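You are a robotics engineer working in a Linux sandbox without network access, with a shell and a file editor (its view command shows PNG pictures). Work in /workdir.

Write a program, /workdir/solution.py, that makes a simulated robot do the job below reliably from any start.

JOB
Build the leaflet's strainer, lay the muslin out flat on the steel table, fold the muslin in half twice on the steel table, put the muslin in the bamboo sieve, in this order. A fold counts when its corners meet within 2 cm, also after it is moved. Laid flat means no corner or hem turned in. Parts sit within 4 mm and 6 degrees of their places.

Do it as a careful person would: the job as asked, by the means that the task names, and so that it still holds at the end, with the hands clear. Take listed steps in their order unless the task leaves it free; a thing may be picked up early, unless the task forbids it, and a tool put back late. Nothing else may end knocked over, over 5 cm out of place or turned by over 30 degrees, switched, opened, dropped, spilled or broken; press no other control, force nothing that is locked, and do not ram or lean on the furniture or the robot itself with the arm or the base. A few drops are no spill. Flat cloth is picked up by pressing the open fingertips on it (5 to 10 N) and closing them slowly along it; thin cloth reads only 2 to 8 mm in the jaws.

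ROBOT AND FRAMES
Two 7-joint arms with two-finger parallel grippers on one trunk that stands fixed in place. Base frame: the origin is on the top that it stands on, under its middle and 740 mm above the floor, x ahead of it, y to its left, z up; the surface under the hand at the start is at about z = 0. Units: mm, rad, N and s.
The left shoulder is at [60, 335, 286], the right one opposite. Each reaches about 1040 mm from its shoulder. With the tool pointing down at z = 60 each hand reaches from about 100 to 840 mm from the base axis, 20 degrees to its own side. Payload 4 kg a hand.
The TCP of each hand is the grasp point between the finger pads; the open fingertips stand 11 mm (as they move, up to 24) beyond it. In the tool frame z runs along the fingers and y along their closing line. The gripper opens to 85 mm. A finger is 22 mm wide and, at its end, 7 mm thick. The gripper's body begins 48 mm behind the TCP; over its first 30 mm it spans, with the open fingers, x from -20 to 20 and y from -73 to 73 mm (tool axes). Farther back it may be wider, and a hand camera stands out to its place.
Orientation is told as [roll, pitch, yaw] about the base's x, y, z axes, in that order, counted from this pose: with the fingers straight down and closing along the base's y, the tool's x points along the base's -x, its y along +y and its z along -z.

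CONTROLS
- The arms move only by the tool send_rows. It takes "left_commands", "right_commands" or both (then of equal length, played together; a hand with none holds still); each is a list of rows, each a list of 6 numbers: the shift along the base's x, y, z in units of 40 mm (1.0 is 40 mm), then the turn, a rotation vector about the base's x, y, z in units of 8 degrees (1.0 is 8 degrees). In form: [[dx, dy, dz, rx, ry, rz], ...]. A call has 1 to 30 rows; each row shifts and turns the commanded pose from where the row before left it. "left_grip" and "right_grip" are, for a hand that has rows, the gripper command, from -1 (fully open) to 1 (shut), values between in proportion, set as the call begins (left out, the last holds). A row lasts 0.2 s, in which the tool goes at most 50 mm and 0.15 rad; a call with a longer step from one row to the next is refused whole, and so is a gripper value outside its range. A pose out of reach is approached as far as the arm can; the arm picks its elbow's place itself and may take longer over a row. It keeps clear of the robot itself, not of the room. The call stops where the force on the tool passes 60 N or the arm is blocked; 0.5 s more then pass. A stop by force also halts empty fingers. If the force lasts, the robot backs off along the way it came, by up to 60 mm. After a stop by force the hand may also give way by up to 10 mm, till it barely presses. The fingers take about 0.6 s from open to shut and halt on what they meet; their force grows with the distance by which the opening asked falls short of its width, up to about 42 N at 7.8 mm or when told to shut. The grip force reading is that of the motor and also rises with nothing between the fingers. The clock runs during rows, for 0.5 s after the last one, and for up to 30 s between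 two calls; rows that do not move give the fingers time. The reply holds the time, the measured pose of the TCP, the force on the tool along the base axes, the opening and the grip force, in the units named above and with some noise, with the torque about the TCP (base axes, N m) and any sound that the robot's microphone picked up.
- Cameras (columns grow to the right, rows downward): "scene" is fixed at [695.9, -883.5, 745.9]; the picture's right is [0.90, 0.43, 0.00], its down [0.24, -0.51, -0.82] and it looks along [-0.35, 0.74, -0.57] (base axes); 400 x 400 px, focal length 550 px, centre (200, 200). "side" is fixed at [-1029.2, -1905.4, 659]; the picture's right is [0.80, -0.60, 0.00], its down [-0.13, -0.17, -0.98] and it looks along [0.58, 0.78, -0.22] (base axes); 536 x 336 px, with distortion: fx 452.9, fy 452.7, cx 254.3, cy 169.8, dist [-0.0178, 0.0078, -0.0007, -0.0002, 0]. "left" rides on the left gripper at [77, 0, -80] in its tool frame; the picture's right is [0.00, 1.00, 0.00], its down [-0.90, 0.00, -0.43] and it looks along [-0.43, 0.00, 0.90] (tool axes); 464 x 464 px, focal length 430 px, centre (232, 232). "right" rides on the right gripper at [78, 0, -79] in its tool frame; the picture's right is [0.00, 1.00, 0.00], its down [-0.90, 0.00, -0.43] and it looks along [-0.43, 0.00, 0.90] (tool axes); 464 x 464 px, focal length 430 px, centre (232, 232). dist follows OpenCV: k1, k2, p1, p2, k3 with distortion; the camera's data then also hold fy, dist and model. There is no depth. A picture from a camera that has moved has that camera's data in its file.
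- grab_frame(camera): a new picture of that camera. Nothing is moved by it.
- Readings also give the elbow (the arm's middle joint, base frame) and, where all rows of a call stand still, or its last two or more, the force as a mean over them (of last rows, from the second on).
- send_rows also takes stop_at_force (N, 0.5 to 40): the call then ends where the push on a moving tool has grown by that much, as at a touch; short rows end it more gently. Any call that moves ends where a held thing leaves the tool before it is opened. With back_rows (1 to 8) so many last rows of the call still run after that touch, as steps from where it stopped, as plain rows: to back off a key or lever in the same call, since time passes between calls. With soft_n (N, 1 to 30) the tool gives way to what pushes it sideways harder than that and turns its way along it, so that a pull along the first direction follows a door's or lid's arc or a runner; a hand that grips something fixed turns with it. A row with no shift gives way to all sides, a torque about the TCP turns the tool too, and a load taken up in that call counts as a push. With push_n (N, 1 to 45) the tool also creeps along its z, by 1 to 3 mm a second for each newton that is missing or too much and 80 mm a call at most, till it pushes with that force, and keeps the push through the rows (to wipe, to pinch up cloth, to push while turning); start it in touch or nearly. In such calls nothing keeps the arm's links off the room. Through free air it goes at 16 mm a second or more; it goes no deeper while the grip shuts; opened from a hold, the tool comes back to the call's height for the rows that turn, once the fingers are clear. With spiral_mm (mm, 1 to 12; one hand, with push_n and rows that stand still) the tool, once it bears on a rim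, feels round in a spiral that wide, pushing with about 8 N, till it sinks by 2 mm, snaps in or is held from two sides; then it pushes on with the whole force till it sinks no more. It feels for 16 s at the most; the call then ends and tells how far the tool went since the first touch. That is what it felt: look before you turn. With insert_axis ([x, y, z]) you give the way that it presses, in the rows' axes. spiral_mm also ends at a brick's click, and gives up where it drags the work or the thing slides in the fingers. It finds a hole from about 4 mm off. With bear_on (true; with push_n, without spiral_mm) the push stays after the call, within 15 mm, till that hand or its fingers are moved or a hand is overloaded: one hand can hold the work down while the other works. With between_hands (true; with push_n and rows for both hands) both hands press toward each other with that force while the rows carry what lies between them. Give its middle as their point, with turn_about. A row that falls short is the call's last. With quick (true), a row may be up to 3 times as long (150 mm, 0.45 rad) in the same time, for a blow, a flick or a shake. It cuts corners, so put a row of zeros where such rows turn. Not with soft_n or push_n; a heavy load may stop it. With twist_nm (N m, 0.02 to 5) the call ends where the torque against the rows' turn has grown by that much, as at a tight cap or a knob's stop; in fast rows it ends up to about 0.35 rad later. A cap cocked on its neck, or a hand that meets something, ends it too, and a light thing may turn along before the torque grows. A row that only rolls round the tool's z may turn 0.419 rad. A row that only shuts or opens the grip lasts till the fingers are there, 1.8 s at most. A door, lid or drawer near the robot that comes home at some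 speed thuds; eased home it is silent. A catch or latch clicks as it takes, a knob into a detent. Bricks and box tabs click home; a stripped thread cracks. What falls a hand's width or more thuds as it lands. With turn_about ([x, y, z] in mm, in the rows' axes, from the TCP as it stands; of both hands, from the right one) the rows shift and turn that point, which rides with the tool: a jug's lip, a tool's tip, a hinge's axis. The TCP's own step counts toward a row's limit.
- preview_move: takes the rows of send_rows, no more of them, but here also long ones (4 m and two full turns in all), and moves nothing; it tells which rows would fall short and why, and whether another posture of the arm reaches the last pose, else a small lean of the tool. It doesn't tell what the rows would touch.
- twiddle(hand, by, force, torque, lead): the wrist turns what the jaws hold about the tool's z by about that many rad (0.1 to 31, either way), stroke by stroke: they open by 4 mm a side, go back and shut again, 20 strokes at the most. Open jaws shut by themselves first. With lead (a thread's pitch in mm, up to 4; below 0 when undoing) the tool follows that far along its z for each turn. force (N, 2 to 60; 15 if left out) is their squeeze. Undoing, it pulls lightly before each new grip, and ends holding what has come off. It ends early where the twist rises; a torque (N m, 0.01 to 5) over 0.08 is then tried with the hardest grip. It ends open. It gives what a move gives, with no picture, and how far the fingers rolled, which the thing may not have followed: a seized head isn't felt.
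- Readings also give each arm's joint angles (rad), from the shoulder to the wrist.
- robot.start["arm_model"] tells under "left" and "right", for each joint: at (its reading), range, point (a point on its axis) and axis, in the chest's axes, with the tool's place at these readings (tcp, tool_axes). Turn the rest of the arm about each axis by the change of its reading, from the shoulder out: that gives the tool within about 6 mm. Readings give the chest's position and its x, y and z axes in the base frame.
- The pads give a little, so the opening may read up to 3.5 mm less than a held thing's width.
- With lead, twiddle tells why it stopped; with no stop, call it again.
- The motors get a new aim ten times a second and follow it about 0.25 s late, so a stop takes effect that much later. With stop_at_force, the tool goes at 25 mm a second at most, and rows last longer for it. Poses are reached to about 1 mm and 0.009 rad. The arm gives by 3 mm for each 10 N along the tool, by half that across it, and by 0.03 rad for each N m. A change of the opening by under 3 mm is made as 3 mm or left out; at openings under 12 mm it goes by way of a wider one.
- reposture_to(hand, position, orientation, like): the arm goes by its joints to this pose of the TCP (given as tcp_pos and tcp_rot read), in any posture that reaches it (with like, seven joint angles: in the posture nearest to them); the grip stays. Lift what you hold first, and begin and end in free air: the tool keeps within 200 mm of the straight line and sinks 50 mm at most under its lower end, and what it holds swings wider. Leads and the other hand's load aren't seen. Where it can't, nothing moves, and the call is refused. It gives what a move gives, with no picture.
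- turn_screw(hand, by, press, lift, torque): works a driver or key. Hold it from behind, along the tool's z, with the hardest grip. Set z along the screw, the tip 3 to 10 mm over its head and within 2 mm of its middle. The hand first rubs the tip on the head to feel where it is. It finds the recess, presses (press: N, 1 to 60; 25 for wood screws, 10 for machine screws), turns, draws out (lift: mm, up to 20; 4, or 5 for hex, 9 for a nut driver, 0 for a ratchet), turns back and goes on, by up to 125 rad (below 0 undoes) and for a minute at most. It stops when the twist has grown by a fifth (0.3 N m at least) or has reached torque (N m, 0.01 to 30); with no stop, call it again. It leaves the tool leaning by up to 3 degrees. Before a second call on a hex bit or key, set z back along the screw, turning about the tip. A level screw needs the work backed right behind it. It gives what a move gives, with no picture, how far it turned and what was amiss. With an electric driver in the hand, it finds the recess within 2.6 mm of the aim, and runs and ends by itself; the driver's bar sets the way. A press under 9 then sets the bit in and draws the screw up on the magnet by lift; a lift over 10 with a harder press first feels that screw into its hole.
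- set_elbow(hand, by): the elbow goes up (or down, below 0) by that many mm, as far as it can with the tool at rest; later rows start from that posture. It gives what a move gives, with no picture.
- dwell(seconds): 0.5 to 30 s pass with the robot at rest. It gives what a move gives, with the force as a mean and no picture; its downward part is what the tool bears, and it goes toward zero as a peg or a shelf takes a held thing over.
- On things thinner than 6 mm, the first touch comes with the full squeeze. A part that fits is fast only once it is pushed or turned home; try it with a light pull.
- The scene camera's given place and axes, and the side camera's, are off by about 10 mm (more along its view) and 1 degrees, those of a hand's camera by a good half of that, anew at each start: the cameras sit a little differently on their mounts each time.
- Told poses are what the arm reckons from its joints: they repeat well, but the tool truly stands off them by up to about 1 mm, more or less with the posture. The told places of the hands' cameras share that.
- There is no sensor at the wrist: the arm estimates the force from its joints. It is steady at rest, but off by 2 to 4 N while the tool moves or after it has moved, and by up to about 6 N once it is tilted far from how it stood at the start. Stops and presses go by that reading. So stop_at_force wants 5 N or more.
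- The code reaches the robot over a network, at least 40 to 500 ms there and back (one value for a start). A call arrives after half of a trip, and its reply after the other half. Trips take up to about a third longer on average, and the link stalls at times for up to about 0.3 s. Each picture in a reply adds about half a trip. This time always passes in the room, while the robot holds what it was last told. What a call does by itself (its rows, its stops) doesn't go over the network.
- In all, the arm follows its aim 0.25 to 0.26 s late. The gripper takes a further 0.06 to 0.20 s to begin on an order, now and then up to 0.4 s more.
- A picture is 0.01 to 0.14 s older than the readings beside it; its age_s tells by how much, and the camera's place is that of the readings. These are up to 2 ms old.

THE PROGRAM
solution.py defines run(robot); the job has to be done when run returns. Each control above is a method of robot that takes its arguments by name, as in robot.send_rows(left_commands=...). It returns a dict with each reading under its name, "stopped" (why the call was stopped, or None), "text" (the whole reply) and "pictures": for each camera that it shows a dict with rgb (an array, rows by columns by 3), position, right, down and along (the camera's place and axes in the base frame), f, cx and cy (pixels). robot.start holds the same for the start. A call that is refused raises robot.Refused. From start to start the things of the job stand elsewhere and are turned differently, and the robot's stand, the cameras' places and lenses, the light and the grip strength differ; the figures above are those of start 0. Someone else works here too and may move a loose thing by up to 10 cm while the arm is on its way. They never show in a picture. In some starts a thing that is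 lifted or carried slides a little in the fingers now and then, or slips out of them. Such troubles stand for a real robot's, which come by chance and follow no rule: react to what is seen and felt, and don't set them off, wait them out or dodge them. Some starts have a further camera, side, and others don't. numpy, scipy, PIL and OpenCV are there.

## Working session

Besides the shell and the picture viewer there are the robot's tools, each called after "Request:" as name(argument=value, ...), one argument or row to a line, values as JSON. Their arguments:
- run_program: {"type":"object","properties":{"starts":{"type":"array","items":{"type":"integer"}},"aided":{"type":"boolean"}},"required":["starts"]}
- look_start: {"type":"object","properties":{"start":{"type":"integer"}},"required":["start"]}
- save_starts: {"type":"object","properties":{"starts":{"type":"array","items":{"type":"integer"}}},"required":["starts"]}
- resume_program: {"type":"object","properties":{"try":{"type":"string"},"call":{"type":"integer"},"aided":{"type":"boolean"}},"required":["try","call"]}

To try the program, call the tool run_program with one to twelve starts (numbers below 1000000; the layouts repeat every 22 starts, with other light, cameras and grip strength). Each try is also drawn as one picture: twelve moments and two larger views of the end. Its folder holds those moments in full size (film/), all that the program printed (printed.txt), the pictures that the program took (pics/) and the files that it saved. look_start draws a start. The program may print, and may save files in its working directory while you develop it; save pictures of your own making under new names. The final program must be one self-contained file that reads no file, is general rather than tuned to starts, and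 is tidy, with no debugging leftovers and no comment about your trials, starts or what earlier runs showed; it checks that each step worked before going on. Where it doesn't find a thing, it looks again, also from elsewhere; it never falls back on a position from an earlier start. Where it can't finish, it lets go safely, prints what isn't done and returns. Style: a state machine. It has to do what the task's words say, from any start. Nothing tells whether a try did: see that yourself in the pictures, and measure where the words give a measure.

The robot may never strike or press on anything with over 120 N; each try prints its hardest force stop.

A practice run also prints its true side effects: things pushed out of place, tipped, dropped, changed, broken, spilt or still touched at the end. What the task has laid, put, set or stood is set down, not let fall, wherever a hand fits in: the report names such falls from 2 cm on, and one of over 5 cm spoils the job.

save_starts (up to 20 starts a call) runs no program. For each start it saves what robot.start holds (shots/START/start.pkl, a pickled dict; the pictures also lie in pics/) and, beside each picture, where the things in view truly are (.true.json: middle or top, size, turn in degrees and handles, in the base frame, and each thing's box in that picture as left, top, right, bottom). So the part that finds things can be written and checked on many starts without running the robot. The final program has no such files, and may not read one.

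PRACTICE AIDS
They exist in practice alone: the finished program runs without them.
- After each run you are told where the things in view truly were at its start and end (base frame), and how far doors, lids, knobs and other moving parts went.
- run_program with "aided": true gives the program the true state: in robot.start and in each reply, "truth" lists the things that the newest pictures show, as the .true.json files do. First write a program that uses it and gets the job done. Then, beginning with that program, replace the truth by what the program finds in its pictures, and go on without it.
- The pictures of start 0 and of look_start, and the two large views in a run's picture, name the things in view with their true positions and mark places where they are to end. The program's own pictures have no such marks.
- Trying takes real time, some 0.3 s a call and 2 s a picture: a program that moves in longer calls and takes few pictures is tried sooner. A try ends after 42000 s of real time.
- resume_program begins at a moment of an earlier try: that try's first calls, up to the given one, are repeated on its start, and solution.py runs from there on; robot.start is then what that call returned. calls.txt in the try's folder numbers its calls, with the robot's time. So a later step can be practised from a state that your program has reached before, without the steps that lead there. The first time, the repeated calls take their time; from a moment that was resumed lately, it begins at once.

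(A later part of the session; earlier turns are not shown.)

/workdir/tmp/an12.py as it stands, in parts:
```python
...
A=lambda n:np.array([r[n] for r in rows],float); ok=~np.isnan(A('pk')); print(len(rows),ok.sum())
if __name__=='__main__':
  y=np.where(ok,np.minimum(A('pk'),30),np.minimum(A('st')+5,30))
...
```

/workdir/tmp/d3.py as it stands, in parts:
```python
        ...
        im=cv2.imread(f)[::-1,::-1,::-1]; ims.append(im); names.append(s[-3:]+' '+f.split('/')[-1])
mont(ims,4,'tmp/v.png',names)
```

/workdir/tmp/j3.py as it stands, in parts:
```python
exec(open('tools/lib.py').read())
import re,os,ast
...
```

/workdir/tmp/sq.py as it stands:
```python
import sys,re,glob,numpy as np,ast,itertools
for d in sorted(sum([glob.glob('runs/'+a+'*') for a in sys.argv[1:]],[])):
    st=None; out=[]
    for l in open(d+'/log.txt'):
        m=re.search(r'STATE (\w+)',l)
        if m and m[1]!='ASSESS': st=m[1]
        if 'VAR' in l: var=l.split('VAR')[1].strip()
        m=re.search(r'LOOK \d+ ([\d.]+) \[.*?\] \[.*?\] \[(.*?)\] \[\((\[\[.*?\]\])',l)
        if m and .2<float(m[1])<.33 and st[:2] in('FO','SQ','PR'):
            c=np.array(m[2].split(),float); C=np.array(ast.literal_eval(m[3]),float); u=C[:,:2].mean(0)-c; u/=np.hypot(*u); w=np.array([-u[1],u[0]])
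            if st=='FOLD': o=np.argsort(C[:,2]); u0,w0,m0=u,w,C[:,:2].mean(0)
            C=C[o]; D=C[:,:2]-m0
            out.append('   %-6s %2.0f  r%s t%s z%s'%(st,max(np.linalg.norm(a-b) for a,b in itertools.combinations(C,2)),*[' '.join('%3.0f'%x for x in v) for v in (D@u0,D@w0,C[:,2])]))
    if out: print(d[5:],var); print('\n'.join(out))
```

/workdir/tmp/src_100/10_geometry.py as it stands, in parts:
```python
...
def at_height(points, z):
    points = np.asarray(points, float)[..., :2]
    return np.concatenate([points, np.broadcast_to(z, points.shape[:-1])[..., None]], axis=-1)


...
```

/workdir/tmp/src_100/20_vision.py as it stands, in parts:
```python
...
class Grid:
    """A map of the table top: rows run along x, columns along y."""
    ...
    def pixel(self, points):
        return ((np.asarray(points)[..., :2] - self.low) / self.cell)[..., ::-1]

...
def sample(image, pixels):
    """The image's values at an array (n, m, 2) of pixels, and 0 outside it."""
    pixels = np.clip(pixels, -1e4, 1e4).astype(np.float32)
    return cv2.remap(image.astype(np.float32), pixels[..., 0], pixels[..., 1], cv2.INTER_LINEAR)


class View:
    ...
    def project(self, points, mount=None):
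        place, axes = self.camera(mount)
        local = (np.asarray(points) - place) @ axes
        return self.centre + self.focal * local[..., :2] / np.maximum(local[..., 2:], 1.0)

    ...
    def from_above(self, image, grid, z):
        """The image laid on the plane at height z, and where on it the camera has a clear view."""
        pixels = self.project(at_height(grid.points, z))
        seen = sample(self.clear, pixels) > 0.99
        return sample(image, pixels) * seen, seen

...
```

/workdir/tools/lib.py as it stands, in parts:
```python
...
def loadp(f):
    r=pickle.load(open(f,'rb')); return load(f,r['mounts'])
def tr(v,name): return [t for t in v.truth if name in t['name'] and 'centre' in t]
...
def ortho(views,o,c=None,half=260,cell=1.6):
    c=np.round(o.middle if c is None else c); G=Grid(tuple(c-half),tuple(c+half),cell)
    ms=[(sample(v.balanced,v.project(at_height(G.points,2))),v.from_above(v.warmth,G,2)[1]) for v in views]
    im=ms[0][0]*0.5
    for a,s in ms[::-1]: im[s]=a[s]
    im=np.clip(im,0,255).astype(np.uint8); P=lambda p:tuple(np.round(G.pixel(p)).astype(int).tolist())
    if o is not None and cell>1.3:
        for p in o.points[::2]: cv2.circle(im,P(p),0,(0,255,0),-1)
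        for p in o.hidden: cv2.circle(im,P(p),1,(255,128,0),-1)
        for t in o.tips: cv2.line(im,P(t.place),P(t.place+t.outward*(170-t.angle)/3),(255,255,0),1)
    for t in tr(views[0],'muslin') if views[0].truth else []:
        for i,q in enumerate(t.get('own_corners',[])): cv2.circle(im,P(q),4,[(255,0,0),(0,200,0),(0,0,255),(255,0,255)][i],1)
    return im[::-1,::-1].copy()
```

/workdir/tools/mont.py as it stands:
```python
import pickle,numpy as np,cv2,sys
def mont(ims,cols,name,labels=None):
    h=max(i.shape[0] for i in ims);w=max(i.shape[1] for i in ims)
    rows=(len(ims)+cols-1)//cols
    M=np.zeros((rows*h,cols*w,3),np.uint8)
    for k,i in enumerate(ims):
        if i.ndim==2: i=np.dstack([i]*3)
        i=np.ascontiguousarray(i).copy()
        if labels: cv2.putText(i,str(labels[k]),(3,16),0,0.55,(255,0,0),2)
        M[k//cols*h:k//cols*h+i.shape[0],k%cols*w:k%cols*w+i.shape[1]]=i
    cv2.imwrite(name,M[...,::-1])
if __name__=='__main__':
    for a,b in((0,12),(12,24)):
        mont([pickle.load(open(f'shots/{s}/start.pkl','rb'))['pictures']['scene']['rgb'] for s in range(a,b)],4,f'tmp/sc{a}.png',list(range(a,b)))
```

Request:
run_program(
  starts=[260,261,263,264,265,266,267,268,269,270,271,272],
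  aided=true,
)

```text
start 260: the program ran to its end; ended at 941 s after 409 calls; force stops 0; side effects: none; picture: runs/101_start260/film.png
truly, at the start (base frame, mm): sieve batten middle [399.0, 202.0, 13.0], turned -76.0 degrees; sieve batten middle [537.0, 227.0, 13.0], turned -94.0 degrees; bamboo sieve middle [209.0, 152.0, 21.0], turned 5.0 degrees; muslin middle [268.0, -90.0, 17.0], its own corners [[367.0, -131.0, 3.0], [345.0, -59.0, 1.0], [178.0, -75.0, 1.0], [214.0, -183.0, 1.0]], 23% lying open; steel table top [320.0, -55.0, 0.0], turned 90.0 degrees; bamboo sieve top [209.0, 152.0, 4.0], turned -175.0 degrees; strainer leaflet middle [598.0, -168.0, 133.0], turned -94.0 degrees; light switch rocker middle [735.0, 150.0, 453.0], turned to 7.0 degrees (shut -7.0, open 7.0); blue syrup pan middle [340.0, -370.0, 38.0], turned 0.0 degrees
truly, at the end (base frame, mm): sieve batten middle [339.0, -425.0, 79.0], turned 0.0 degrees; sieve batten middle [341.0, -315.0, 79.0], turned -180.0 degrees; bamboo sieve middle [340.0, -369.0, 104.0], turned 0.0 degrees; muslin middle [349.0, -378.0, 90.0], its own corners [[282.0, -303.0, 93.0], [278.0, -297.0, 88.0], [266.0, -305.0, 90.0], [287.0, -297.0, 88.0]], 26% lying open; steel table top [320.0, -55.0, 0.0], turned 90.0 degrees; bamboo sieve top [340.0, -369.0, 87.0], turned -180.0 degrees; blue syrup pan middle [340.0, -370.0, 38.0], turned 0.0 degrees; strainer leaflet middle [598.0, -168.0, 133.0], turned -94.0 degrees
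truly, parts that move: light switch rocker turns from -7 (shut) to 7 (open) degrees: 7 at the start, 7 to 7 on the way, 7 at the end
LAY_OUT: the right hand fell short of its place
LAY_OUT: the right hand fell short of its place
Done.

start 261: the program ran to its end; ended at 926 s after 416 calls; force stops 0; side effects: none; picture: runs/101_start261/film.png
truly, at the start (base frame, mm): sieve batten middle [437.0, 232.0, 13.0], turned -98.0 degrees; sieve batten middle [608.0, 234.0, 13.0], turned -107.0 degrees; bamboo sieve middle [257.0, 243.0, 21.0], turned -105.0 degrees; muslin middle [359.0, 0.0, 13.0], its own corners [[474.0, -48.0, 1.0], [431.0, 48.0, 1.0], [294.0, 5.0, 7.0], [302.0, -107.0, 1.0]], 28% lying open; steel table top [320.0, -4.0, 0.0], turned 90.0 degrees; bamboo sieve top [257.0, 243.0, 4.0], turned 75.0 degrees; strainer leaflet middle [587.0, -141.0, 133.0], turned -87.0 degrees; light switch rocker middle [734.0, 200.0, 453.0], turned to 7.0 degrees (shut -7.0, open 7.0); blue syrup pan middle [340.0, -320.0, 38.0], turned 0.0 degrees
truly, at the end (base frame, mm): sieve batten middle [341.0, -374.0, 79.0], turned -180.0 degrees; sieve batten middle [341.0, -265.0, 79.0], turned -180.0 degrees; bamboo sieve middle [340.0, -319.0, 104.0], turned -90.0 degrees; muslin middle [353.0, -334.0, 92.0], its own corners [[281.0, -270.0, 88.0], [281.0, -276.0, 97.0], [273.0, -250.0, 90.0], [270.0, -254.0, 92.0]], 27% lying open; steel table top [320.0, -4.0, 0.0], turned 90.0 degrees; bamboo sieve top [340.0, -319.0, 87.0], turned -180.0 degrees; blue syrup pan middle [340.0, -320.0, 38.0], turned 0.0 degrees; light switch rocker middle [734.0, 200.0, 453.0], turned to 7.0 degrees (shut -7.0, open 7.0); strainer leaflet middle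 [587.0, -141.0, 133.0], turned -87.0 degrees
truly, parts that move: light switch rocker turns from -7 (shut) to 7 (open) degrees: 7 at the start, 7 to 7 on the way, 7 at the end
ADD_BATTEN: the batten is not between the fingers
Done.

start 263: the program ran to its end; ended at 694 s after 339 calls; force stops 0; side effects: none; picture: runs/101_start263/film.png
truly, at the start (base frame, mm): sieve batten middle [617.0, 275.0, 13.0], turned -107.0 degrees; sieve batten middle [465.0, 232.0, 13.0], turned -97.0 degrees; bamboo sieve middle [263.0, 221.0, 21.0], turned 10.0 degrees; muslin middle [279.0, -47.0, 15.0], its own corners [[398.0, -53.0, 1.0], [326.0, 3.0, 2.0], [189.0, -74.0, 1.0], [226.0, -156.0, 1.0]], 25% lying open; steel table top [320.0, -4.0, 0.0], turned 90.0 degrees; bamboo sieve top [263.0, 221.0, 4.0], turned -170.0 degrees; strainer leaflet middle [619.0, -98.0, 133.0], turned -88.0 degrees; light switch rocker middle [735.0, 200.0, 453.0], turned to 7.0 degrees (shut -7.0, open 7.0); blue syrup pan middle [340.0, -320.0, 38.0], turned 0.0 degrees
truly, at the end (base frame, mm): sieve batten middle [341.0, -265.0, 79.0], turned -180.0 degrees; sieve batten middle [340.0, -374.0, 79.0], turned 0.0 degrees; bamboo sieve middle [341.0, -319.0, 104.0], turned 0.0 degrees; muslin middle [341.0, -322.0, 92.0], its own corners [[274.0, -239.0, 90.0], [273.0, -249.0, 93.0], [274.0, -249.0, 94.0], [282.0, -237.0, 88.0]], 25% lying open; steel table top [320.0, -4.0, 0.0], turned 90.0 degrees; bamboo sieve top [341.0, -319.0, 87.0], turned 180.0 degrees; blue syrup pan middle [340.0, -320.0, 38.0], turned 0.0 degrees; light switch rocker middle [735.0, 200.0, 453.0], turned to 7.0 degrees (shut -7.0, open 7.0)
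truly, parts that move: light switch rocker turns from -7 (shut) to 7 (open) degrees: 7 at the start, 7 to 7 on the way, 7 at the end
Done.

start 264: the program ran to its end; ended at 852 s after 358 calls; force stops 0; side effects: none; picture: runs/101_start264/film.png
truly, at the start (base frame, mm): sieve batten middle [520.0, 203.0, 13.0], turned -94.0 degrees; sieve batten middle [342.0, 234.0, 13.0], turned -103.0 degrees; bamboo sieve middle [162.0, 147.0, 21.0], turned 3.0 degrees; muslin middle [270.0, -79.0, 14.0], its own corners [[385.0, -83.0, 1.0], [323.0, -18.0, 2.0], [193.0, -106.0, 1.0], [182.0, -171.0, 1.0]], 24% lying open; steel table top [320.0, -55.0, 0.0], turned 90.0 degrees; bamboo sieve top [162.0, 147.0, 4.0], turned -177.0 degrees; strainer leaflet middle [612.0, -175.0, 133.0], turned -95.0 degrees; light switch rocker middle [735.0, 150.0, 453.0], turned to 7.0 degrees (shut -7.0, open 7.0); blue syrup pan middle [340.0, -370.0, 38.0], turned 0.0 degrees
truly, at the end (base frame, mm): sieve batten middle [340.0, -315.0, 79.0], turned 0.0 degrees; sieve batten middle [340.0, -425.0, 79.0], turned 180.0 degrees; bamboo sieve middle [340.0, -370.0, 104.0], turned 0.0 degrees; muslin middle [331.0, -391.0, 98.0], its own corners [[267.0, -318.0, 92.0], [266.0, -310.0, 89.0], [269.0, -292.0, 90.0], [270.0, -319.0, 89.0]], 23% lying open; bamboo sieve top [340.0, -370.0, 87.0], turned 180.0 degrees; blue syrup pan middle [340.0, -370.0, 38.0], turned 0.0 degrees; strainer leaflet middle [612.0, -175.0, 133.0], turned -95.0 degrees
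truly, parts that move: light switch rocker turns from -7 (shut) to 7 (open) degrees: 7 at the start, 7 to 7 on the way, 7 at the end
Done.

start 265: the program ran to its end; ended at 1038 s after 447 calls; force stops 0; side effects: none; picture: runs/101_start265/film.png
truly, at the start (base frame, mm): sieve batten middle [402.0, 360.0, 13.0], turned -88.0 degrees; sieve batten middle [502.0, 361.0, 13.0], turned -74.0 degrees; bamboo sieve middle [261.0, 332.0, 21.0], turned 0.0 degrees; muslin middle [304.0, 47.0, 17.0], its own corners [[406.0, 7.0, 1.0], [360.0, 85.0, 2.0], [201.0, 85.0, 1.0], [269.0, -52.0, 1.0]], 20% lying open; steel table top [270.0, 46.0, 0.0], turned 90.0 degrees; bamboo sieve top [261.0, 332.0, 4.0], turned -180.0 degrees; strainer leaflet middle [545.0, -37.0, 133.0], turned -93.0 degrees; light switch rocker middle [684.0, 250.0, 453.0], turned to 7.0 degrees (shut -7.0, open 7.0); blue syrup pan middle [290.0, -270.0, 38.0], turned 0.0 degrees
truly, at the end (base frame, mm): sieve batten middle [291.0, -215.0, 79.0], turned 0.0 degrees; sieve batten middle [290.0, -325.0, 79.0], turned 0.0 degrees; bamboo sieve middle [292.0, -269.0, 104.0], turned 0.0 degrees; muslin middle [311.0, -271.0, 96.0], its own corners [[275.0, -207.0, 93.0], [234.0, -238.0, 94.0], [230.0, -219.0, 89.0], [247.0, -228.0, 88.0]], 21% lying open; steel table top [270.0, 46.0, 0.0], turned 90.0 degrees; bamboo sieve top [292.0, -269.0, 87.0], turned -180.0 degrees; light switch rocker middle [684.0, 250.0, 453.0], turned to 7.0 degrees (shut -7.0, open 7.0); blue syrup pan middle [290.0, -270.0, 38.0], turned 0.0 degrees
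truly, parts that move: light switch rocker turns from -7 (shut) to 7 (open) degrees: 7 at the start, 7 to 7 on the way, 7 at the end
FOLD: stopped in row 10 (left hand): the held thing left the tool; the commanded pose is now the measured one
Done.

start 266: the program ran to its end; ended at 877 s after 413 calls; force stops 0; side effects: none; picture: runs/101_start266/film.png
truly, at the start (base frame, mm): sieve batten middle [411.0, 174.0, 13.0], turned -99.0 degrees; sieve batten middle [571.0, 226.0, 13.0], turned -63.0 degrees; bamboo sieve middle [206.0, 151.0, 21.0], turned -90.0 degrees; muslin middle [327.0, -89.0, 14.0], its own corners [[438.0, -74.0, 1.0], [353.0, -16.0, 1.0], [257.0, -122.0, 2.0], [345.0, -202.0, 2.0]], 23% lying open; steel table top [320.0, -54.0, 0.0], turned 90.0 degrees; bamboo sieve top [206.0, 151.0, 4.0], turned 90.0 degrees; light switch rocker middle [734.0, 150.0, 453.0], turned to 7.0 degrees (shut -7.0, open 7.0); strainer leaflet middle [595.0, -177.0, 133.0], turned -95.0 degrees; blue syrup pan middle [340.0, -370.0, 38.0], turned 0.0 degrees
truly, at the end (base frame, mm): sieve batten middle [341.0, -425.0, 79.0], turned -180.0 degrees; sieve batten middle [341.0, -315.0, 79.0], turned 0.0 degrees; bamboo sieve middle [341.0, -371.0, 104.0], turned -90.0 degrees; muslin middle [336.0, -371.0, 89.0], its own corners [[268.0, -293.0, 101.0], [262.0, -294.0, 93.0], [263.0, -293.0, 94.0], [274.0, -302.0, 88.0]], 26% lying open; steel table top [320.0, -54.0, 0.0], turned 90.0 degrees; bamboo sieve top [341.0, -371.0, 87.0], turned -180.0 degrees; blue syrup pan middle [340.0, -370.0, 38.0], turned 0.0 degrees; strainer leaflet middle [595.0, -177.0, 133.0], turned -95.0 degrees; light switch rocker middle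 [734.0, 150.0, 453.0], turned to 7.0 degrees (shut -7.0, open 7.0)
truly, parts that move: light switch rocker turns from -7 (shut) to 7 (open) degrees: 7 at the start, 7 to 7 on the way, 7 at the end
Done.

start 267: the program ran to its end; ended at 1091 s after 405 calls; force stops 0; side effects: none; picture: runs/101_start267/film.png
truly, at the start (base frame, mm): sieve batten middle [441.0, 201.0, 13.0], turned -97.0 degrees; sieve batten middle [594.0, 263.0, 13.0], turned -97.0 degrees; bamboo sieve middle [253.0, 229.0, 21.0], turned 81.0 degrees; muslin middle [241.0, -55.0, 17.0], its own corners [[346.0, -100.0, 1.0], [317.0, -1.0, 1.0], [139.0, -34.0, 1.0], [206.0, -158.0, 1.0]], 23% lying open; steel table top [320.0, -54.0, 0.0], turned 90.0 degrees; bamboo sieve top [253.0, 229.0, 4.0], turned -99.0 degrees; strainer leaflet middle [590.0, -122.0, 133.0], turned -89.0 degrees; blue syrup pan middle [340.0, -370.0, 38.0], turned 0.0 degrees; light switch rocker middle [734.0, 150.0, 453.0], turned to 7.0 degrees (shut -7.0, open 7.0)
truly, at the end (base frame, mm): sieve batten middle [340.0, -425.0, 79.0], turned 180.0 degrees; sieve batten middle [341.0, -315.0, 79.0], turned -180.0 degrees; bamboo sieve middle [340.0, -369.0, 104.0], turned 90.0 degrees; muslin middle [349.0, -375.0, 95.0], its own corners [[263.0, -309.0, 92.0], [285.0, -315.0, 88.0], [274.0, -312.0, 100.0], [272.0, -307.0, 93.0]], 25% lying open; steel table top [320.0, -54.0, 0.0], turned 90.0 degrees; bamboo sieve top [340.0, -369.0, 87.0], turned 180.0 degrees; blue syrup pan middle [340.0, -370.0, 38.0], turned 0.0 degrees; strainer leaflet middle [590.0, -122.0, 133.0], turned -89.0 degrees
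truly, parts that move: light switch rocker turns from -7 (shut) to 7 (open) degrees: 7 at the start, 7 to 7 on the way, 7 at the end
LAY_OUT: the muslin is not between the fingers
LAY_OUT: the left hand fell short of its place
Done.

start 268: the program ran to its end; ended at 915 s after 404 calls; force stops 0; side effects: none; picture: runs/101_start268/film.png
truly, at the start (base frame, mm): sieve batten middle [461.0, 293.0, 13.0], turned -87.0 degrees; sieve batten middle [596.0, 263.0, 13.0], turned -66.0 degrees; bamboo sieve middle [284.0, 243.0, 21.0], turned 165.0 degrees; muslin middle [324.0, -47.0, 14.0], its own corners [[443.0, -46.0, 1.0], [369.0, 4.0, 1.0], [231.0, -73.0, 1.0], [270.0, -164.0, 1.0]], 26% lying open; steel table top [320.0, -4.0, 0.0], turned 90.0 degrees; bamboo sieve top [284.0, 243.0, 4.0], turned -15.0 degrees; strainer leaflet middle [591.0, -132.0, 133.0], turned -88.0 degrees; light switch rocker middle [735.0, 200.0, 453.0], turned to 7.0 degrees (shut -7.0, open 7.0); blue syrup pan middle [340.0, -320.0, 38.0], turned 0.0 degrees
truly, at the end (base frame, mm): sieve batten middle [339.0, -375.0, 79.0], turned 0.0 degrees; sieve batten middle [340.0, -266.0, 79.0], turned 0.0 degrees; bamboo sieve middle [340.0, -321.0, 104.0], turned -180.0 degrees; muslin middle [348.0, -326.0, 90.0], its own corners [[270.0, -244.0, 90.0], [275.0, -256.0, 97.0], [274.0, -255.0, 98.0], [276.0, -242.0, 88.0]], 27% lying open; steel table top [320.0, -4.0, 0.0], turned 90.0 degrees; bamboo sieve top [340.0, -321.0, 87.0], turned -180.0 degrees; blue syrup pan middle [340.0, -320.0, 38.0], turned 0.0 degrees; light switch rocker middle [735.0, 200.0, 453.0], turned to 7.0 degrees (shut -7.0, open 7.0); strainer leaflet middle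 [591.0, -132.0, 133.0], turned -88.0 degrees
truly, parts that move: light switch rocker turns from -7 (shut) to 7 (open) degrees: 7 at the start, 7 to 7 on the way, 7 at the end
ADD_BATTEN: stopped in row 5 (left hand): the held thing left the tool; the commanded pose is now the measured one
Done.

start 269: the program ran to its end; ended at 1089 s after 421 calls; force stops 0; side effects: none; picture: runs/101_start269/film.png
truly, at the start (base frame, mm): sieve batten middle [433.0, 271.0, 13.0], turned -93.0 degrees; sieve batten middle [573.0, 263.0, 13.0], turned -107.0 degrees; bamboo sieve middle [277.0, 225.0, 21.0], turned 8.0 degrees; muslin middle [345.0, -60.0, 15.0], its own corners [[461.0, -95.0, 3.0], [402.0, -29.0, 1.0], [254.0, -65.0, 1.0], [276.0, -157.0, 1.0]], 25% lying open; steel table top [320.0, -4.0, 0.0], turned 90.0 degrees; bamboo sieve top [277.0, 225.0, 4.0], turned -172.0 degrees; strainer leaflet middle [576.0, -129.0, 133.0], turned -91.0 degrees; blue syrup pan middle [340.0, -320.0, 38.0], turned 0.0 degrees
truly, at the end (base frame, mm): sieve batten middle [340.0, -374.0, 79.0], turned 0.0 degrees; sieve batten middle [339.0, -265.0, 79.0], turned -180.0 degrees; bamboo sieve middle [340.0, -319.0, 104.0], turned 1.0 degrees; muslin middle [349.0, -319.0, 90.0], its own corners [[263.0, -258.0, 93.0], [274.0, -242.0, 89.0], [266.0, -247.0, 94.0], [299.0, -287.0, 90.0]], 27% lying open; steel table top [320.0, -4.0, 0.0], turned 90.0 degrees; bamboo sieve top [340.0, -319.0, 87.0], turned -179.0 degrees; blue syrup pan middle [340.0, -320.0, 38.0], turned 0.0 degrees; light switch rocker middle [735.0, 200.0, 453.0], turned to 7.0 degrees (shut -7.0, open 7.0); strainer leaflet middle [576.0, -129.0, 133.0],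 turned -91.0 degrees
truly, parts that move: light switch rocker turns from -7 (shut) to 7 (open) degrees: 7 at the start, 7 to 7 on the way, 7 at the end
LAY_OUT: the muslin is not between the fingers
Done.

start 270: the program ran to its end; ended at 952 s after 392 calls; force stops 0; side effects: none; picture: runs/101_start270/film.png
truly, at the start (base frame, mm): sieve batten middle [459.0, 272.0, 13.0], turned -90.0 degrees; sieve batten middle [621.0, 278.0, 13.0], turned -93.0 degrees; bamboo sieve middle [248.0, 205.0, 21.0], turned 9.0 degrees; muslin middle [382.0, -44.0, 13.0], its own corners [[496.0, -64.0, 1.0], [445.0, 15.0, 2.0], [317.0, -115.0, 1.0], [361.0, -145.0, 1.0]], 23% lying open; steel table top [320.0, -4.0, 0.0], turned 90.0 degrees; bamboo sieve top [248.0, 205.0, 4.0], turned -171.0 degrees; strainer leaflet middle [612.0, -137.0, 133.0], turned -88.0 degrees; blue syrup pan middle [340.0, -320.0, 38.0], turned 0.0 degrees; light switch rocker middle [734.0, 200.0, 453.0], turned to 7.0 degrees (shut -7.0, open 7.0)
truly, at the end (base frame, mm): sieve batten middle [340.0, -375.0, 79.0], turned 0.0 degrees; sieve batten middle [340.0, -265.0, 79.0], turned -180.0 degrees; bamboo sieve middle [341.0, -319.0, 104.0], turned 0.0 degrees; muslin middle [339.0, -321.0, 91.0], its own corners [[250.0, -262.0, 88.0], [256.0, -274.0, 90.0], [250.0, -267.0, 98.0], [255.0, -267.0, 102.0]], 26% lying open; steel table top [320.0, -4.0, 0.0], turned 90.0 degrees; bamboo sieve top [341.0, -319.0, 87.0], turned -180.0 degrees; blue syrup pan middle [340.0, -320.0, 38.0], turned 0.0 degrees; light switch rocker middle [734.0, 200.0, 453.0], turned to 7.0 degrees (shut -7.0, open 7.0); strainer leaflet middle [612.0, -137.0, 133.0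], turned -88.0 degrees
truly, parts that move: light switch rocker turns from -7 (shut) to 7 (open) degrees: 7 at the start, 7 to 7 on the way, 7 at the end
LAY_OUT: the muslin is not between the fingers
Done.

start 271: the program ran to its end; ended at 970 s after 415 calls; force stops 0; side effects: none; picture: runs/101_start271/film.png
truly, at the start (base frame, mm): sieve batten middle [473.0, 302.0, 13.0], turned -90.0 degrees; sieve batten middle [592.0, 279.0, 13.0], turned 89.0 degrees; bamboo sieve middle [295.0, 264.0, 21.0], turned 170.0 degrees; muslin middle [302.0, -28.0, 11.0], its own corners [[416.0, -55.0, 1.0], [366.0, 20.0, 2.0], [212.0, -26.0, 1.0], [192.0, -157.0, 1.0]], 30% lying open; steel table top [320.0, -4.0, 0.0], turned 90.0 degrees; bamboo sieve top [295.0, 264.0, 4.0], turned -10.0 degrees; strainer leaflet middle [593.0, -94.0, 133.0], turned -91.0 degrees; light switch rocker middle [734.0, 200.0, 453.0], turned to 7.0 degrees (shut -7.0, open 7.0); blue syrup pan middle [340.0, -320.0, 38.0], turned 0.0 degrees
truly, at the end (base frame, mm): sieve batten middle [340.0, -375.0, 79.0], turned 0.0 degrees; sieve batten middle [341.0, -265.0, 79.0], turned 0.0 degrees; bamboo sieve middle [340.0, -318.0, 104.0], turned -180.0 degrees; muslin middle [361.0, -321.0, 91.0], its own corners [[285.0, -245.0, 93.0], [288.0, -258.0, 101.0], [267.0, -265.0, 88.0], [313.0, -265.0, 89.0]], 27% lying open; steel table top [320.0, -4.0, 0.0], turned 90.0 degrees; bamboo sieve top [340.0, -318.0, 87.0], turned -180.0 degrees; blue syrup pan middle [340.0, -320.0, 38.0], turned 0.0 degrees; light switch rocker middle [734.0, 200.0, 453.0], turned to 7.0 degrees (shut -7.0, open 7.0)
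truly, parts that move: light switch rocker turns from -7 (shut) to 7 (open) degrees: 7 at the start, 7 to 7 on the way, 7 at the end
ADD_BATTEN: the batten is not between the fingers
LAY_OUT: stopped in row 3 (right hand): the held thing left the tool; the commanded pose is now the measured one
Done.

start 272: the program ran to its end; ended at 1327 s after 506 calls; force stops 0; side effects: none; picture: runs/101_start272/film.png
truly, at the start (base frame, mm): sieve batten middle [455.0, 307.0, 13.0], turned -90.0 degrees; sieve batten middle [605.0, 271.0, 13.0], turned -72.0 degrees; bamboo sieve middle [269.0, 246.0, 21.0], turned 28.0 degrees; muslin middle [327.0, -68.0, 15.0], its own corners [[445.0, -83.0, 1.0], [393.0, -8.0, 1.0], [276.0, -82.0, 4.0], [253.0, -160.0, 1.0]], 24% lying open; steel table top [320.0, -4.0, 0.0], turned 90.0 degrees; bamboo sieve top [269.0, 246.0, 4.0], turned -152.0 degrees; strainer leaflet middle [608.0, -121.0, 133.0], turned -95.0 degrees; light switch rocker middle [735.0, 200.0, 453.0], turned to 7.0 degrees (shut -7.0, open 7.0); blue syrup pan middle [340.0, -320.0, 38.0], turned 0.0 degrees
truly, at the end (base frame, mm): sieve batten middle [341.0, -375.0, 79.0], turned 0.0 degrees; sieve batten middle [340.0, -265.0, 79.0], turned 0.0 degrees; bamboo sieve middle [341.0, -319.0, 104.0], turned 0.0 degrees; muslin middle [349.0, -323.0, 91.0], its own corners [[264.0, -254.0, 98.0], [270.0, -252.0, 89.0], [269.0, -262.0, 88.0], [283.0, -239.0, 88.0]], 27% lying open; steel table top [320.0, -4.0, 0.0], turned 90.0 degrees; bamboo sieve top [341.0, -319.0, 87.0], turned -180.0 degrees; blue syrup pan middle [340.0, -320.0, 38.0], turned 0.0 degrees; light switch rocker middle [735.0, 200.0, 453.0],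 turned to 7.0 degrees (shut -7.0, open 7.0); strainer leaflet middle [608.0, -121.0, 133.0], turned -95.0 degrees
truly, parts that move: light switch rocker turns from -7 (shut) to 7 (open) degrees: 7 at the start, 7 to 7 on the way, 7 at the end
ADD_BATTEN: the fingers met something above the batten
Done.
```

```bash
cd /workdir; python3 tmp/sq.py 101; for d in runs/101*; do echo == $d $(grep -o "FLATFORCED\| FORCED" $d/log.txt); grep -h "PROFILE\|END\|Traceback" $d/log.txt | cut -c1-260 | sed 's/^\[[^]]*\]//; s/, /,/g'; done; python3 tmp/j3.py 101
```

```text
101_start260 {'l': 1}
   FOLD   28  r  3  -3   0  -0 t 15 -13  -2  -0 z  1   2   4  10
   SQUARE 16  r  0 -12  -7  -2 t  6  -4  -2  -4 z  3   3   1  10
   PRESS  23  r  9   2   4   3 t  6 -16  -8  -7 z  1   1   1   8
101_start261 {'l': 0}
   FOLD   27  r-10  12  11 -13 t  5  -4  -4   4 z  1   4   5  12
   SQUARE 25  r -9   4   6 -14 t  4  -1  -5   1 z  1  10   4  19
   PRESS  27  r -3  15  18  -1 t  6  -4  -8  10 z  1   8   5  13
101_start263 {'l': 1}
   FOLD   20  r -1   3  -3   1 t-11  -1   7   5 z  1   2   9  12
   SQUARE 16  r  0   4  -1   2 t -1   3  11   8 z  1   2  11  14
   PRESS  13  r  4   8   4   5 t -2   4  10   8 z  1   2   7   9
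101_start264 {'l': 1}
   FOLD   26  r -8   2   9  -4 t  7  -0 -12   6 z  2   5   7   8
   SQUARE 21  r -9   1   6  -4 t -1  -5 -13   1 z  2   4  10   9
   PRESS  22  r -4  10  11   1 t  6   2  -8   6 z  2   3  10   6
101_start265 {'l': 1}
   FOLD   241  r 25 -33  12  -4 t-105 127 -109  87 z  1   1   1   8
   FOLD   51  r  8  15  -7 -16 t  5   4  21 -30 z  1   3   8   8
   SQUARE 40  r  5   3 -13 -16 t 16  16  22 -15 z  1  15  19   6
   PRESS  44  r 11  12  -6  -3 t 21  28  38  -5 z  1   4   7   5
101_start266 {'l': 1}
   FOLD   18  r -1   1   1  -1 t  5   4   2 -12 z  1   3   4   6
   SQUARE 20  r -2  -2  -3  -5 t -1  -1  -2  -4 z  1   5   5  21
   PRESS  13  r  1   4   1   1 t  4   6   4   2 z  1   3   3  14
101_start267 {'l': 1}
   FOLD   21  r -0   3   1  -4 t -9   3   1   5 z  1   8   9  17
   SQUARE 29  r -2  -2  -2  -8 t  1   9  -2   5 z  1  11  10  29
   PRESS  20  r  2   6   5  -3 t -1   8   6   8 z  1   6   8  18
101_start268 {'l': 1}
   FOLD   23  r -3   8  -5  -0 t-11  -3   7   6 z  1   4  13  17
   SQUARE 17  r -3   5  -5  -0 t -4  -1   7   6 z  1   3  12  15
   PRESS  16  r -2   6  -2   0 t -3   3   8  10 z  1   1   9  10
101_start269 {'l': 0}
   FOLD   49  r 12  18 -31   2 t -9   3   7  -1 z  1   2   5  18
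   SQUARE 48  r 15  19 -29   3 t -3   6   8   3 z  3  11   6  22
   PRESS  49  r 16  20 -28  19 t -2   4  11  15 z  1   5   4   4
101_start270 {'l': 0}
   FOLD   17  r  4  -5   4  -3 t -0   8  -4  -3 z  1   2   9  15
   SQUARE 23  r  2  -9   4  -6 t  0   3   2   1 z  1   4  14  22
   PRESS  17  r  6  -3   9   1 t  7  13  11  11 z  1   2   9  17
101_start271 {'l': 1}
   FOLD   41  r-19  10  10  -1 t-10  19  -8  -1 z  1   1   6  26
   SQUARE 42  r-24   9   6  -5 t-12  14  -6   1 z  3   2  10  33
   PRESS  44  r-15  16  13   2 t -8  23  -5   3 z  1   1   3  22
101_start272 {'l': 1}
   FOLD   23  r  1  -5  -2   6 t -1  11 -12   2 z  1   1   1  14
   SQUARE 24  r -3 -12  -5   4 t  8  18  -5  11 z  1   1   1  15
   PRESS  24  r  5  -7   1  10 t 13  22  -1  18 z  1   1   1  10
== runs/101_start260 FLATFORCED
 PROFILE [2.7,2.3,2.1,1.7,1.3,1.3,0.0] [(17,10,2),(16,9,1),(24,-3,2),(16,18,1)]
 END ((1.08),([ 8.2, 4.2,15.7, 4.8])) [([[282,-303,93],[278,-297,88],[266,-305,90],[287,-297,88]],102.0,0.26,[9,9,9,15,16,23])]
== runs/101_start261 FLATFORCED FLATFORCED FLATFORCED FORCED FORCED
 PROFILE [2.4,2.0,2.0,2.0,1.6,1.6,0.8,0.0] [(2,-4,2),(7,-8,3),(25,11,3),(24,2,2)]
 END ((1.04),([11. , 5.4, 4.4, 5.6])) [([[281,-270,88],[281,-276,97],[273,-250,90],[270,-254,92]],106.0,0.27,[5,11,20,22,25,28])]
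== runs/101_start263
 PROFILE [2.8,2.8,2.8,2.8,2.4,2.0,1.6,0.0] [(30,5,2),(27,0,3),(28,2,3),(24,12,1)]
 END ((1.02),([ 6.4,-9.5,13.1, 6.8])) [([[274,-239,90],[273,-249,93],[274,-249,94],[282,-237,88]],112.0,0.25,[1,8,10,11,16,16])]
== runs/101_start264 FORCED FORCED FORCED FORCED
 PROFILE [6.9,2.8,2.8,2.4,2.0,1.5,1.5,1.5,0.0] [(18,-6,3),(26,-2,0),(29,11,1),(12,-6,1)]
 END ((1.01),([ 6.4,-2.7,21.4,-6.6])) [([[267,-318,92],[266,-310,89],[269,-292,90],[270,-319,89]],142.0,0.23,[4,9,10,18,26,27])]
== runs/101_start265 FLATFORCED FLATFORCED FLATFORCED
 PROFILE [2.9,2.3,2.0,1.6,1.6,0.0] [(-7,36,8),(1,-9,2),(18,5,2),(-1,10,1)]
 END ((0.86),([-19.7,  3.7,  9.8,-21.8])) [([[275,-207,93],[234,-238,94],[230,-219,89],[247,-228,88]],121.0,0.21,[17,19,20,35,47,51])]
== runs/101_start266
 PROFILE [3.3,3.3,3.3,2.7,2.4,2.1,1.5,0.0] [(27,9,4),(29,1,3),(26,3,2),(9,5,2)]
 END ((1.04),([3.9,4.1,3.8,4.2])) [([[268,-293,101],[262,-294,93],[263,-293,94],[274,-302,88]],101.0,0.26,[2,9,10,15,15,17])]
== runs/101_start267 FLATFORCED
 PROFILE [2.8,3.7,3.7,3.2,2.1,1.6,1.2,0.0] [(27,0,2),(7,8,2),(22,4,4),(25,3,3)]
 END ((1.02),([-2.5, 3.6,11. ,-1. ])) [([[263,-309,92],[285,-315,88],[274,-312,100],[272,-307,93]],111.0,0.25,[9,9,14,16,17,23])]
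== runs/101_start268
 PROFILE [3.2,2.9,2.9,2.3,2.0,1.6,1.6,0.0] [(27,4,2),(20,0,2),(22,-1,3),(18,11,2)]
 END ((1.08),([ 4.9, 5.7,10.9, 7.6])) [([[270,-244,90],[275,-256,97],[274,-255,98],[276,-242,88]],102.0,0.27,[2,7,14,15,17,17])]
== runs/101_start269 FLATFORCED
 PROFILE [2.3,2.0,2.0,2.0,1.7,1.7,1.2,0.0] [(23,-4,2),(18,14,1),(25,7,2),(-22,-2,4)]
 END ((1.08),([ 5.3, 4.6,14.1, 3.7])) [([[263,-258,93],[274,-242,89],[266,-247,94],[299,-287,90]],99.0,0.27,[11,11,20,46,51,52])]
== runs/101_start270 FLATFORCED
 PROFILE [3.2,3.2,2.8,2.8,2.0,2.0,1.5,0.0] [(24,5,1),(14,0,2),(28,3,2),(28,3,3)]
 END ((1.06),([5.1,4. ,5.2,7.4])) [([[250,-262,88],[256,-274,90],[250,-267,98],[255,-267,102]],102.0,0.26,[6,11,12,14,14,16])]
== runs/101_start271 FLATFORCED
 PROFILE [2.0,2.4,1.5,1.5,1.2,0.0] [(14,19,-1),(9,12,2),(20,-8,2),(-14,21,1)]
 END ((1.10),([ 0.4, 3.7,18.1,17.8])) [([[285,-245,93],[288,-258,101],[267,-265,88],[313,-265,89]],105.0,0.27,[16,26,27,29,35,46])]
== runs/101_start272 FLATFORCED FLATFORCED FLATFORCED
 PROFILE [2.9,2.9,2.3,2.0,1.6,1.6,1.3,1.6,0.0] [(32,-2,2),(24,3,1),(13,-6,1),(18,16,1)]
 END ((1.09),([ 6.6, 8.3,12.6, 5. ])) [([[264,-254,98],[270,-252,89],[269,-262,88],[283,-239,88]],107.0,0.27,[10,11,14,18,26,27])]
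101.270@313 ex  5 fan  3 fk  3 bl 10 w 8 10 11 dent 11 rise 15 | r 13 t  7 z 16  13/17 end 16 
101.266@334 ex  5 fan  6 fk  3 bl  4 w 2  3  7 dent  9 rise 12 | r  4 t  4 z 13   5/13 end 17 
101.263@260 ex  7 fan  7 fk  7 bl  7 w 5  4  4 dent  9 rise  7 | r  4 t 12 z  8  12/13 end 16 
101.267@326 ex  6 fan  9 fk  9 bl  6 w 2  3  2 dent 10 rise 12 | r  9 t  9 z 17  10/20 end 23 ***
101.264@276 ex 10 fan  9 fk  7 bl  8 w 3  5  7 dent 12 rise 11 | r 15 t 14 z  8  20/22 end 27 ***
101.272@424 ex  9 fan 10 fk 10 bl  6 w-1  6  9 dent 14 rise 10 | r 16 t 23 z  9  24/24 end 27 ***
101.268@325 ex 10 fan 11 fk  7 bl  5 w 0  4  1 dent 11 rise  7 | r  8 t 13 z  9  13/16 end 17 
101.261@336 ex 17 fan 13 fk  6 bl  7 w 2  7  8 dent 11 rise 10 | r 22 t 17 z 12  26/27 end 28 ***
101.265@374 ex  6 fan 16 fk  9 bl 23 w22 22 16 dent 17 rise  9 | r 23 t 43 z  6  44/44 end 51 ***
101.260@333 ex 13 fan 19 fk 19 bl 20 w17 12 13 dent 19 rise  8 | r  6 t 22 z  7  23/23 end 23 ***
```

```bash
cd /workdir && cat > tmp/cu.py <<'E'
exec(open('tools/lib.py').read())
import re,ast
def pairs(runs,tag):
    for d in sorted(sum([glob.glob('runs/'+a+'*') for a in runs],[])):
        ns=[int(m[1]) for l in open(d+'/log.txt') if (m:=re.match(r'\[(\d+) .*\] CU '+tag,l))]
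        for k in range(0,len(ns)-1,2): yield d,[loadp(f'{d}/p{n:03d}.pkl') for n in ns[k:k+2]]
def heights(views,grid,zs):
    g=[np.log(cv2.GaussianBlur(v.rgb.mean(axis=2),(0,0),.7)+8) for v in views]; g=[x-cv2.GaussianBlur(x,(0,0),2.5) for x in g]
    g=[x/np.sqrt(cv2.GaussianBlur(x*x,(0,0),3)+1e-6) for x in g]
    sc=[cv2.GaussianBlur(np.prod([v.from_above(x,grid,z)[0] for v,x in zip(views,g)],axis=0),(0,0),2/grid.cell) for z in zs]
    return zs[np.argmax(sc,0)],np.max(sc,0)
if __name__=='__main__':
    ims=[];names=[]
    for d,vs in pairs(sys.argv[2:],sys.argv[1]):
        T=np.array(tr(vs[0],'muslin')[0]['own_corners']); z0=87*(T[0,2]>60); c=T[:,:2].mean(0); G=Grid(tuple(c-[25,50]),tuple(c+[50,25]),.25) if z0 else Grid(tuple(c-38),tuple(c+37),.25)
        im=np.uint8(np.clip(sample(vs[0].rgb,vs[0].project(at_height(G.points,z0+7))),0,255))
        G2=Grid(G.low,G.high,.5); h,s=heights(vs,G2,z0+np.arange(-2,30,.5))
        hm=cv2.applyColorMap(np.uint8(np.clip((h-z0+2)*9,0,255)),cv2.COLORMAP_TURBO)[...,::-1].copy(); hm[s<.35]=0; hm=cv2.resize(hm,im.shape[1::-1],interpolation=0)
        for q in T:
            for x in (im,hm): p=tuple(G.pixel(q).astype(int).tolist()); cv2.circle(x,p,3,(255,0,0) if x is im else (255,255,255),-1); cv2.putText(x,str(int(q[2]-z0)),p,0,.45,(255,0,255))
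        ims+=[im,hm]; names+=[d[-3:],'']
    mont(ims,6,'tmp/v.png',names)
E
python3 tmp/cu.py sieve 101
```

```text
(no output)
```

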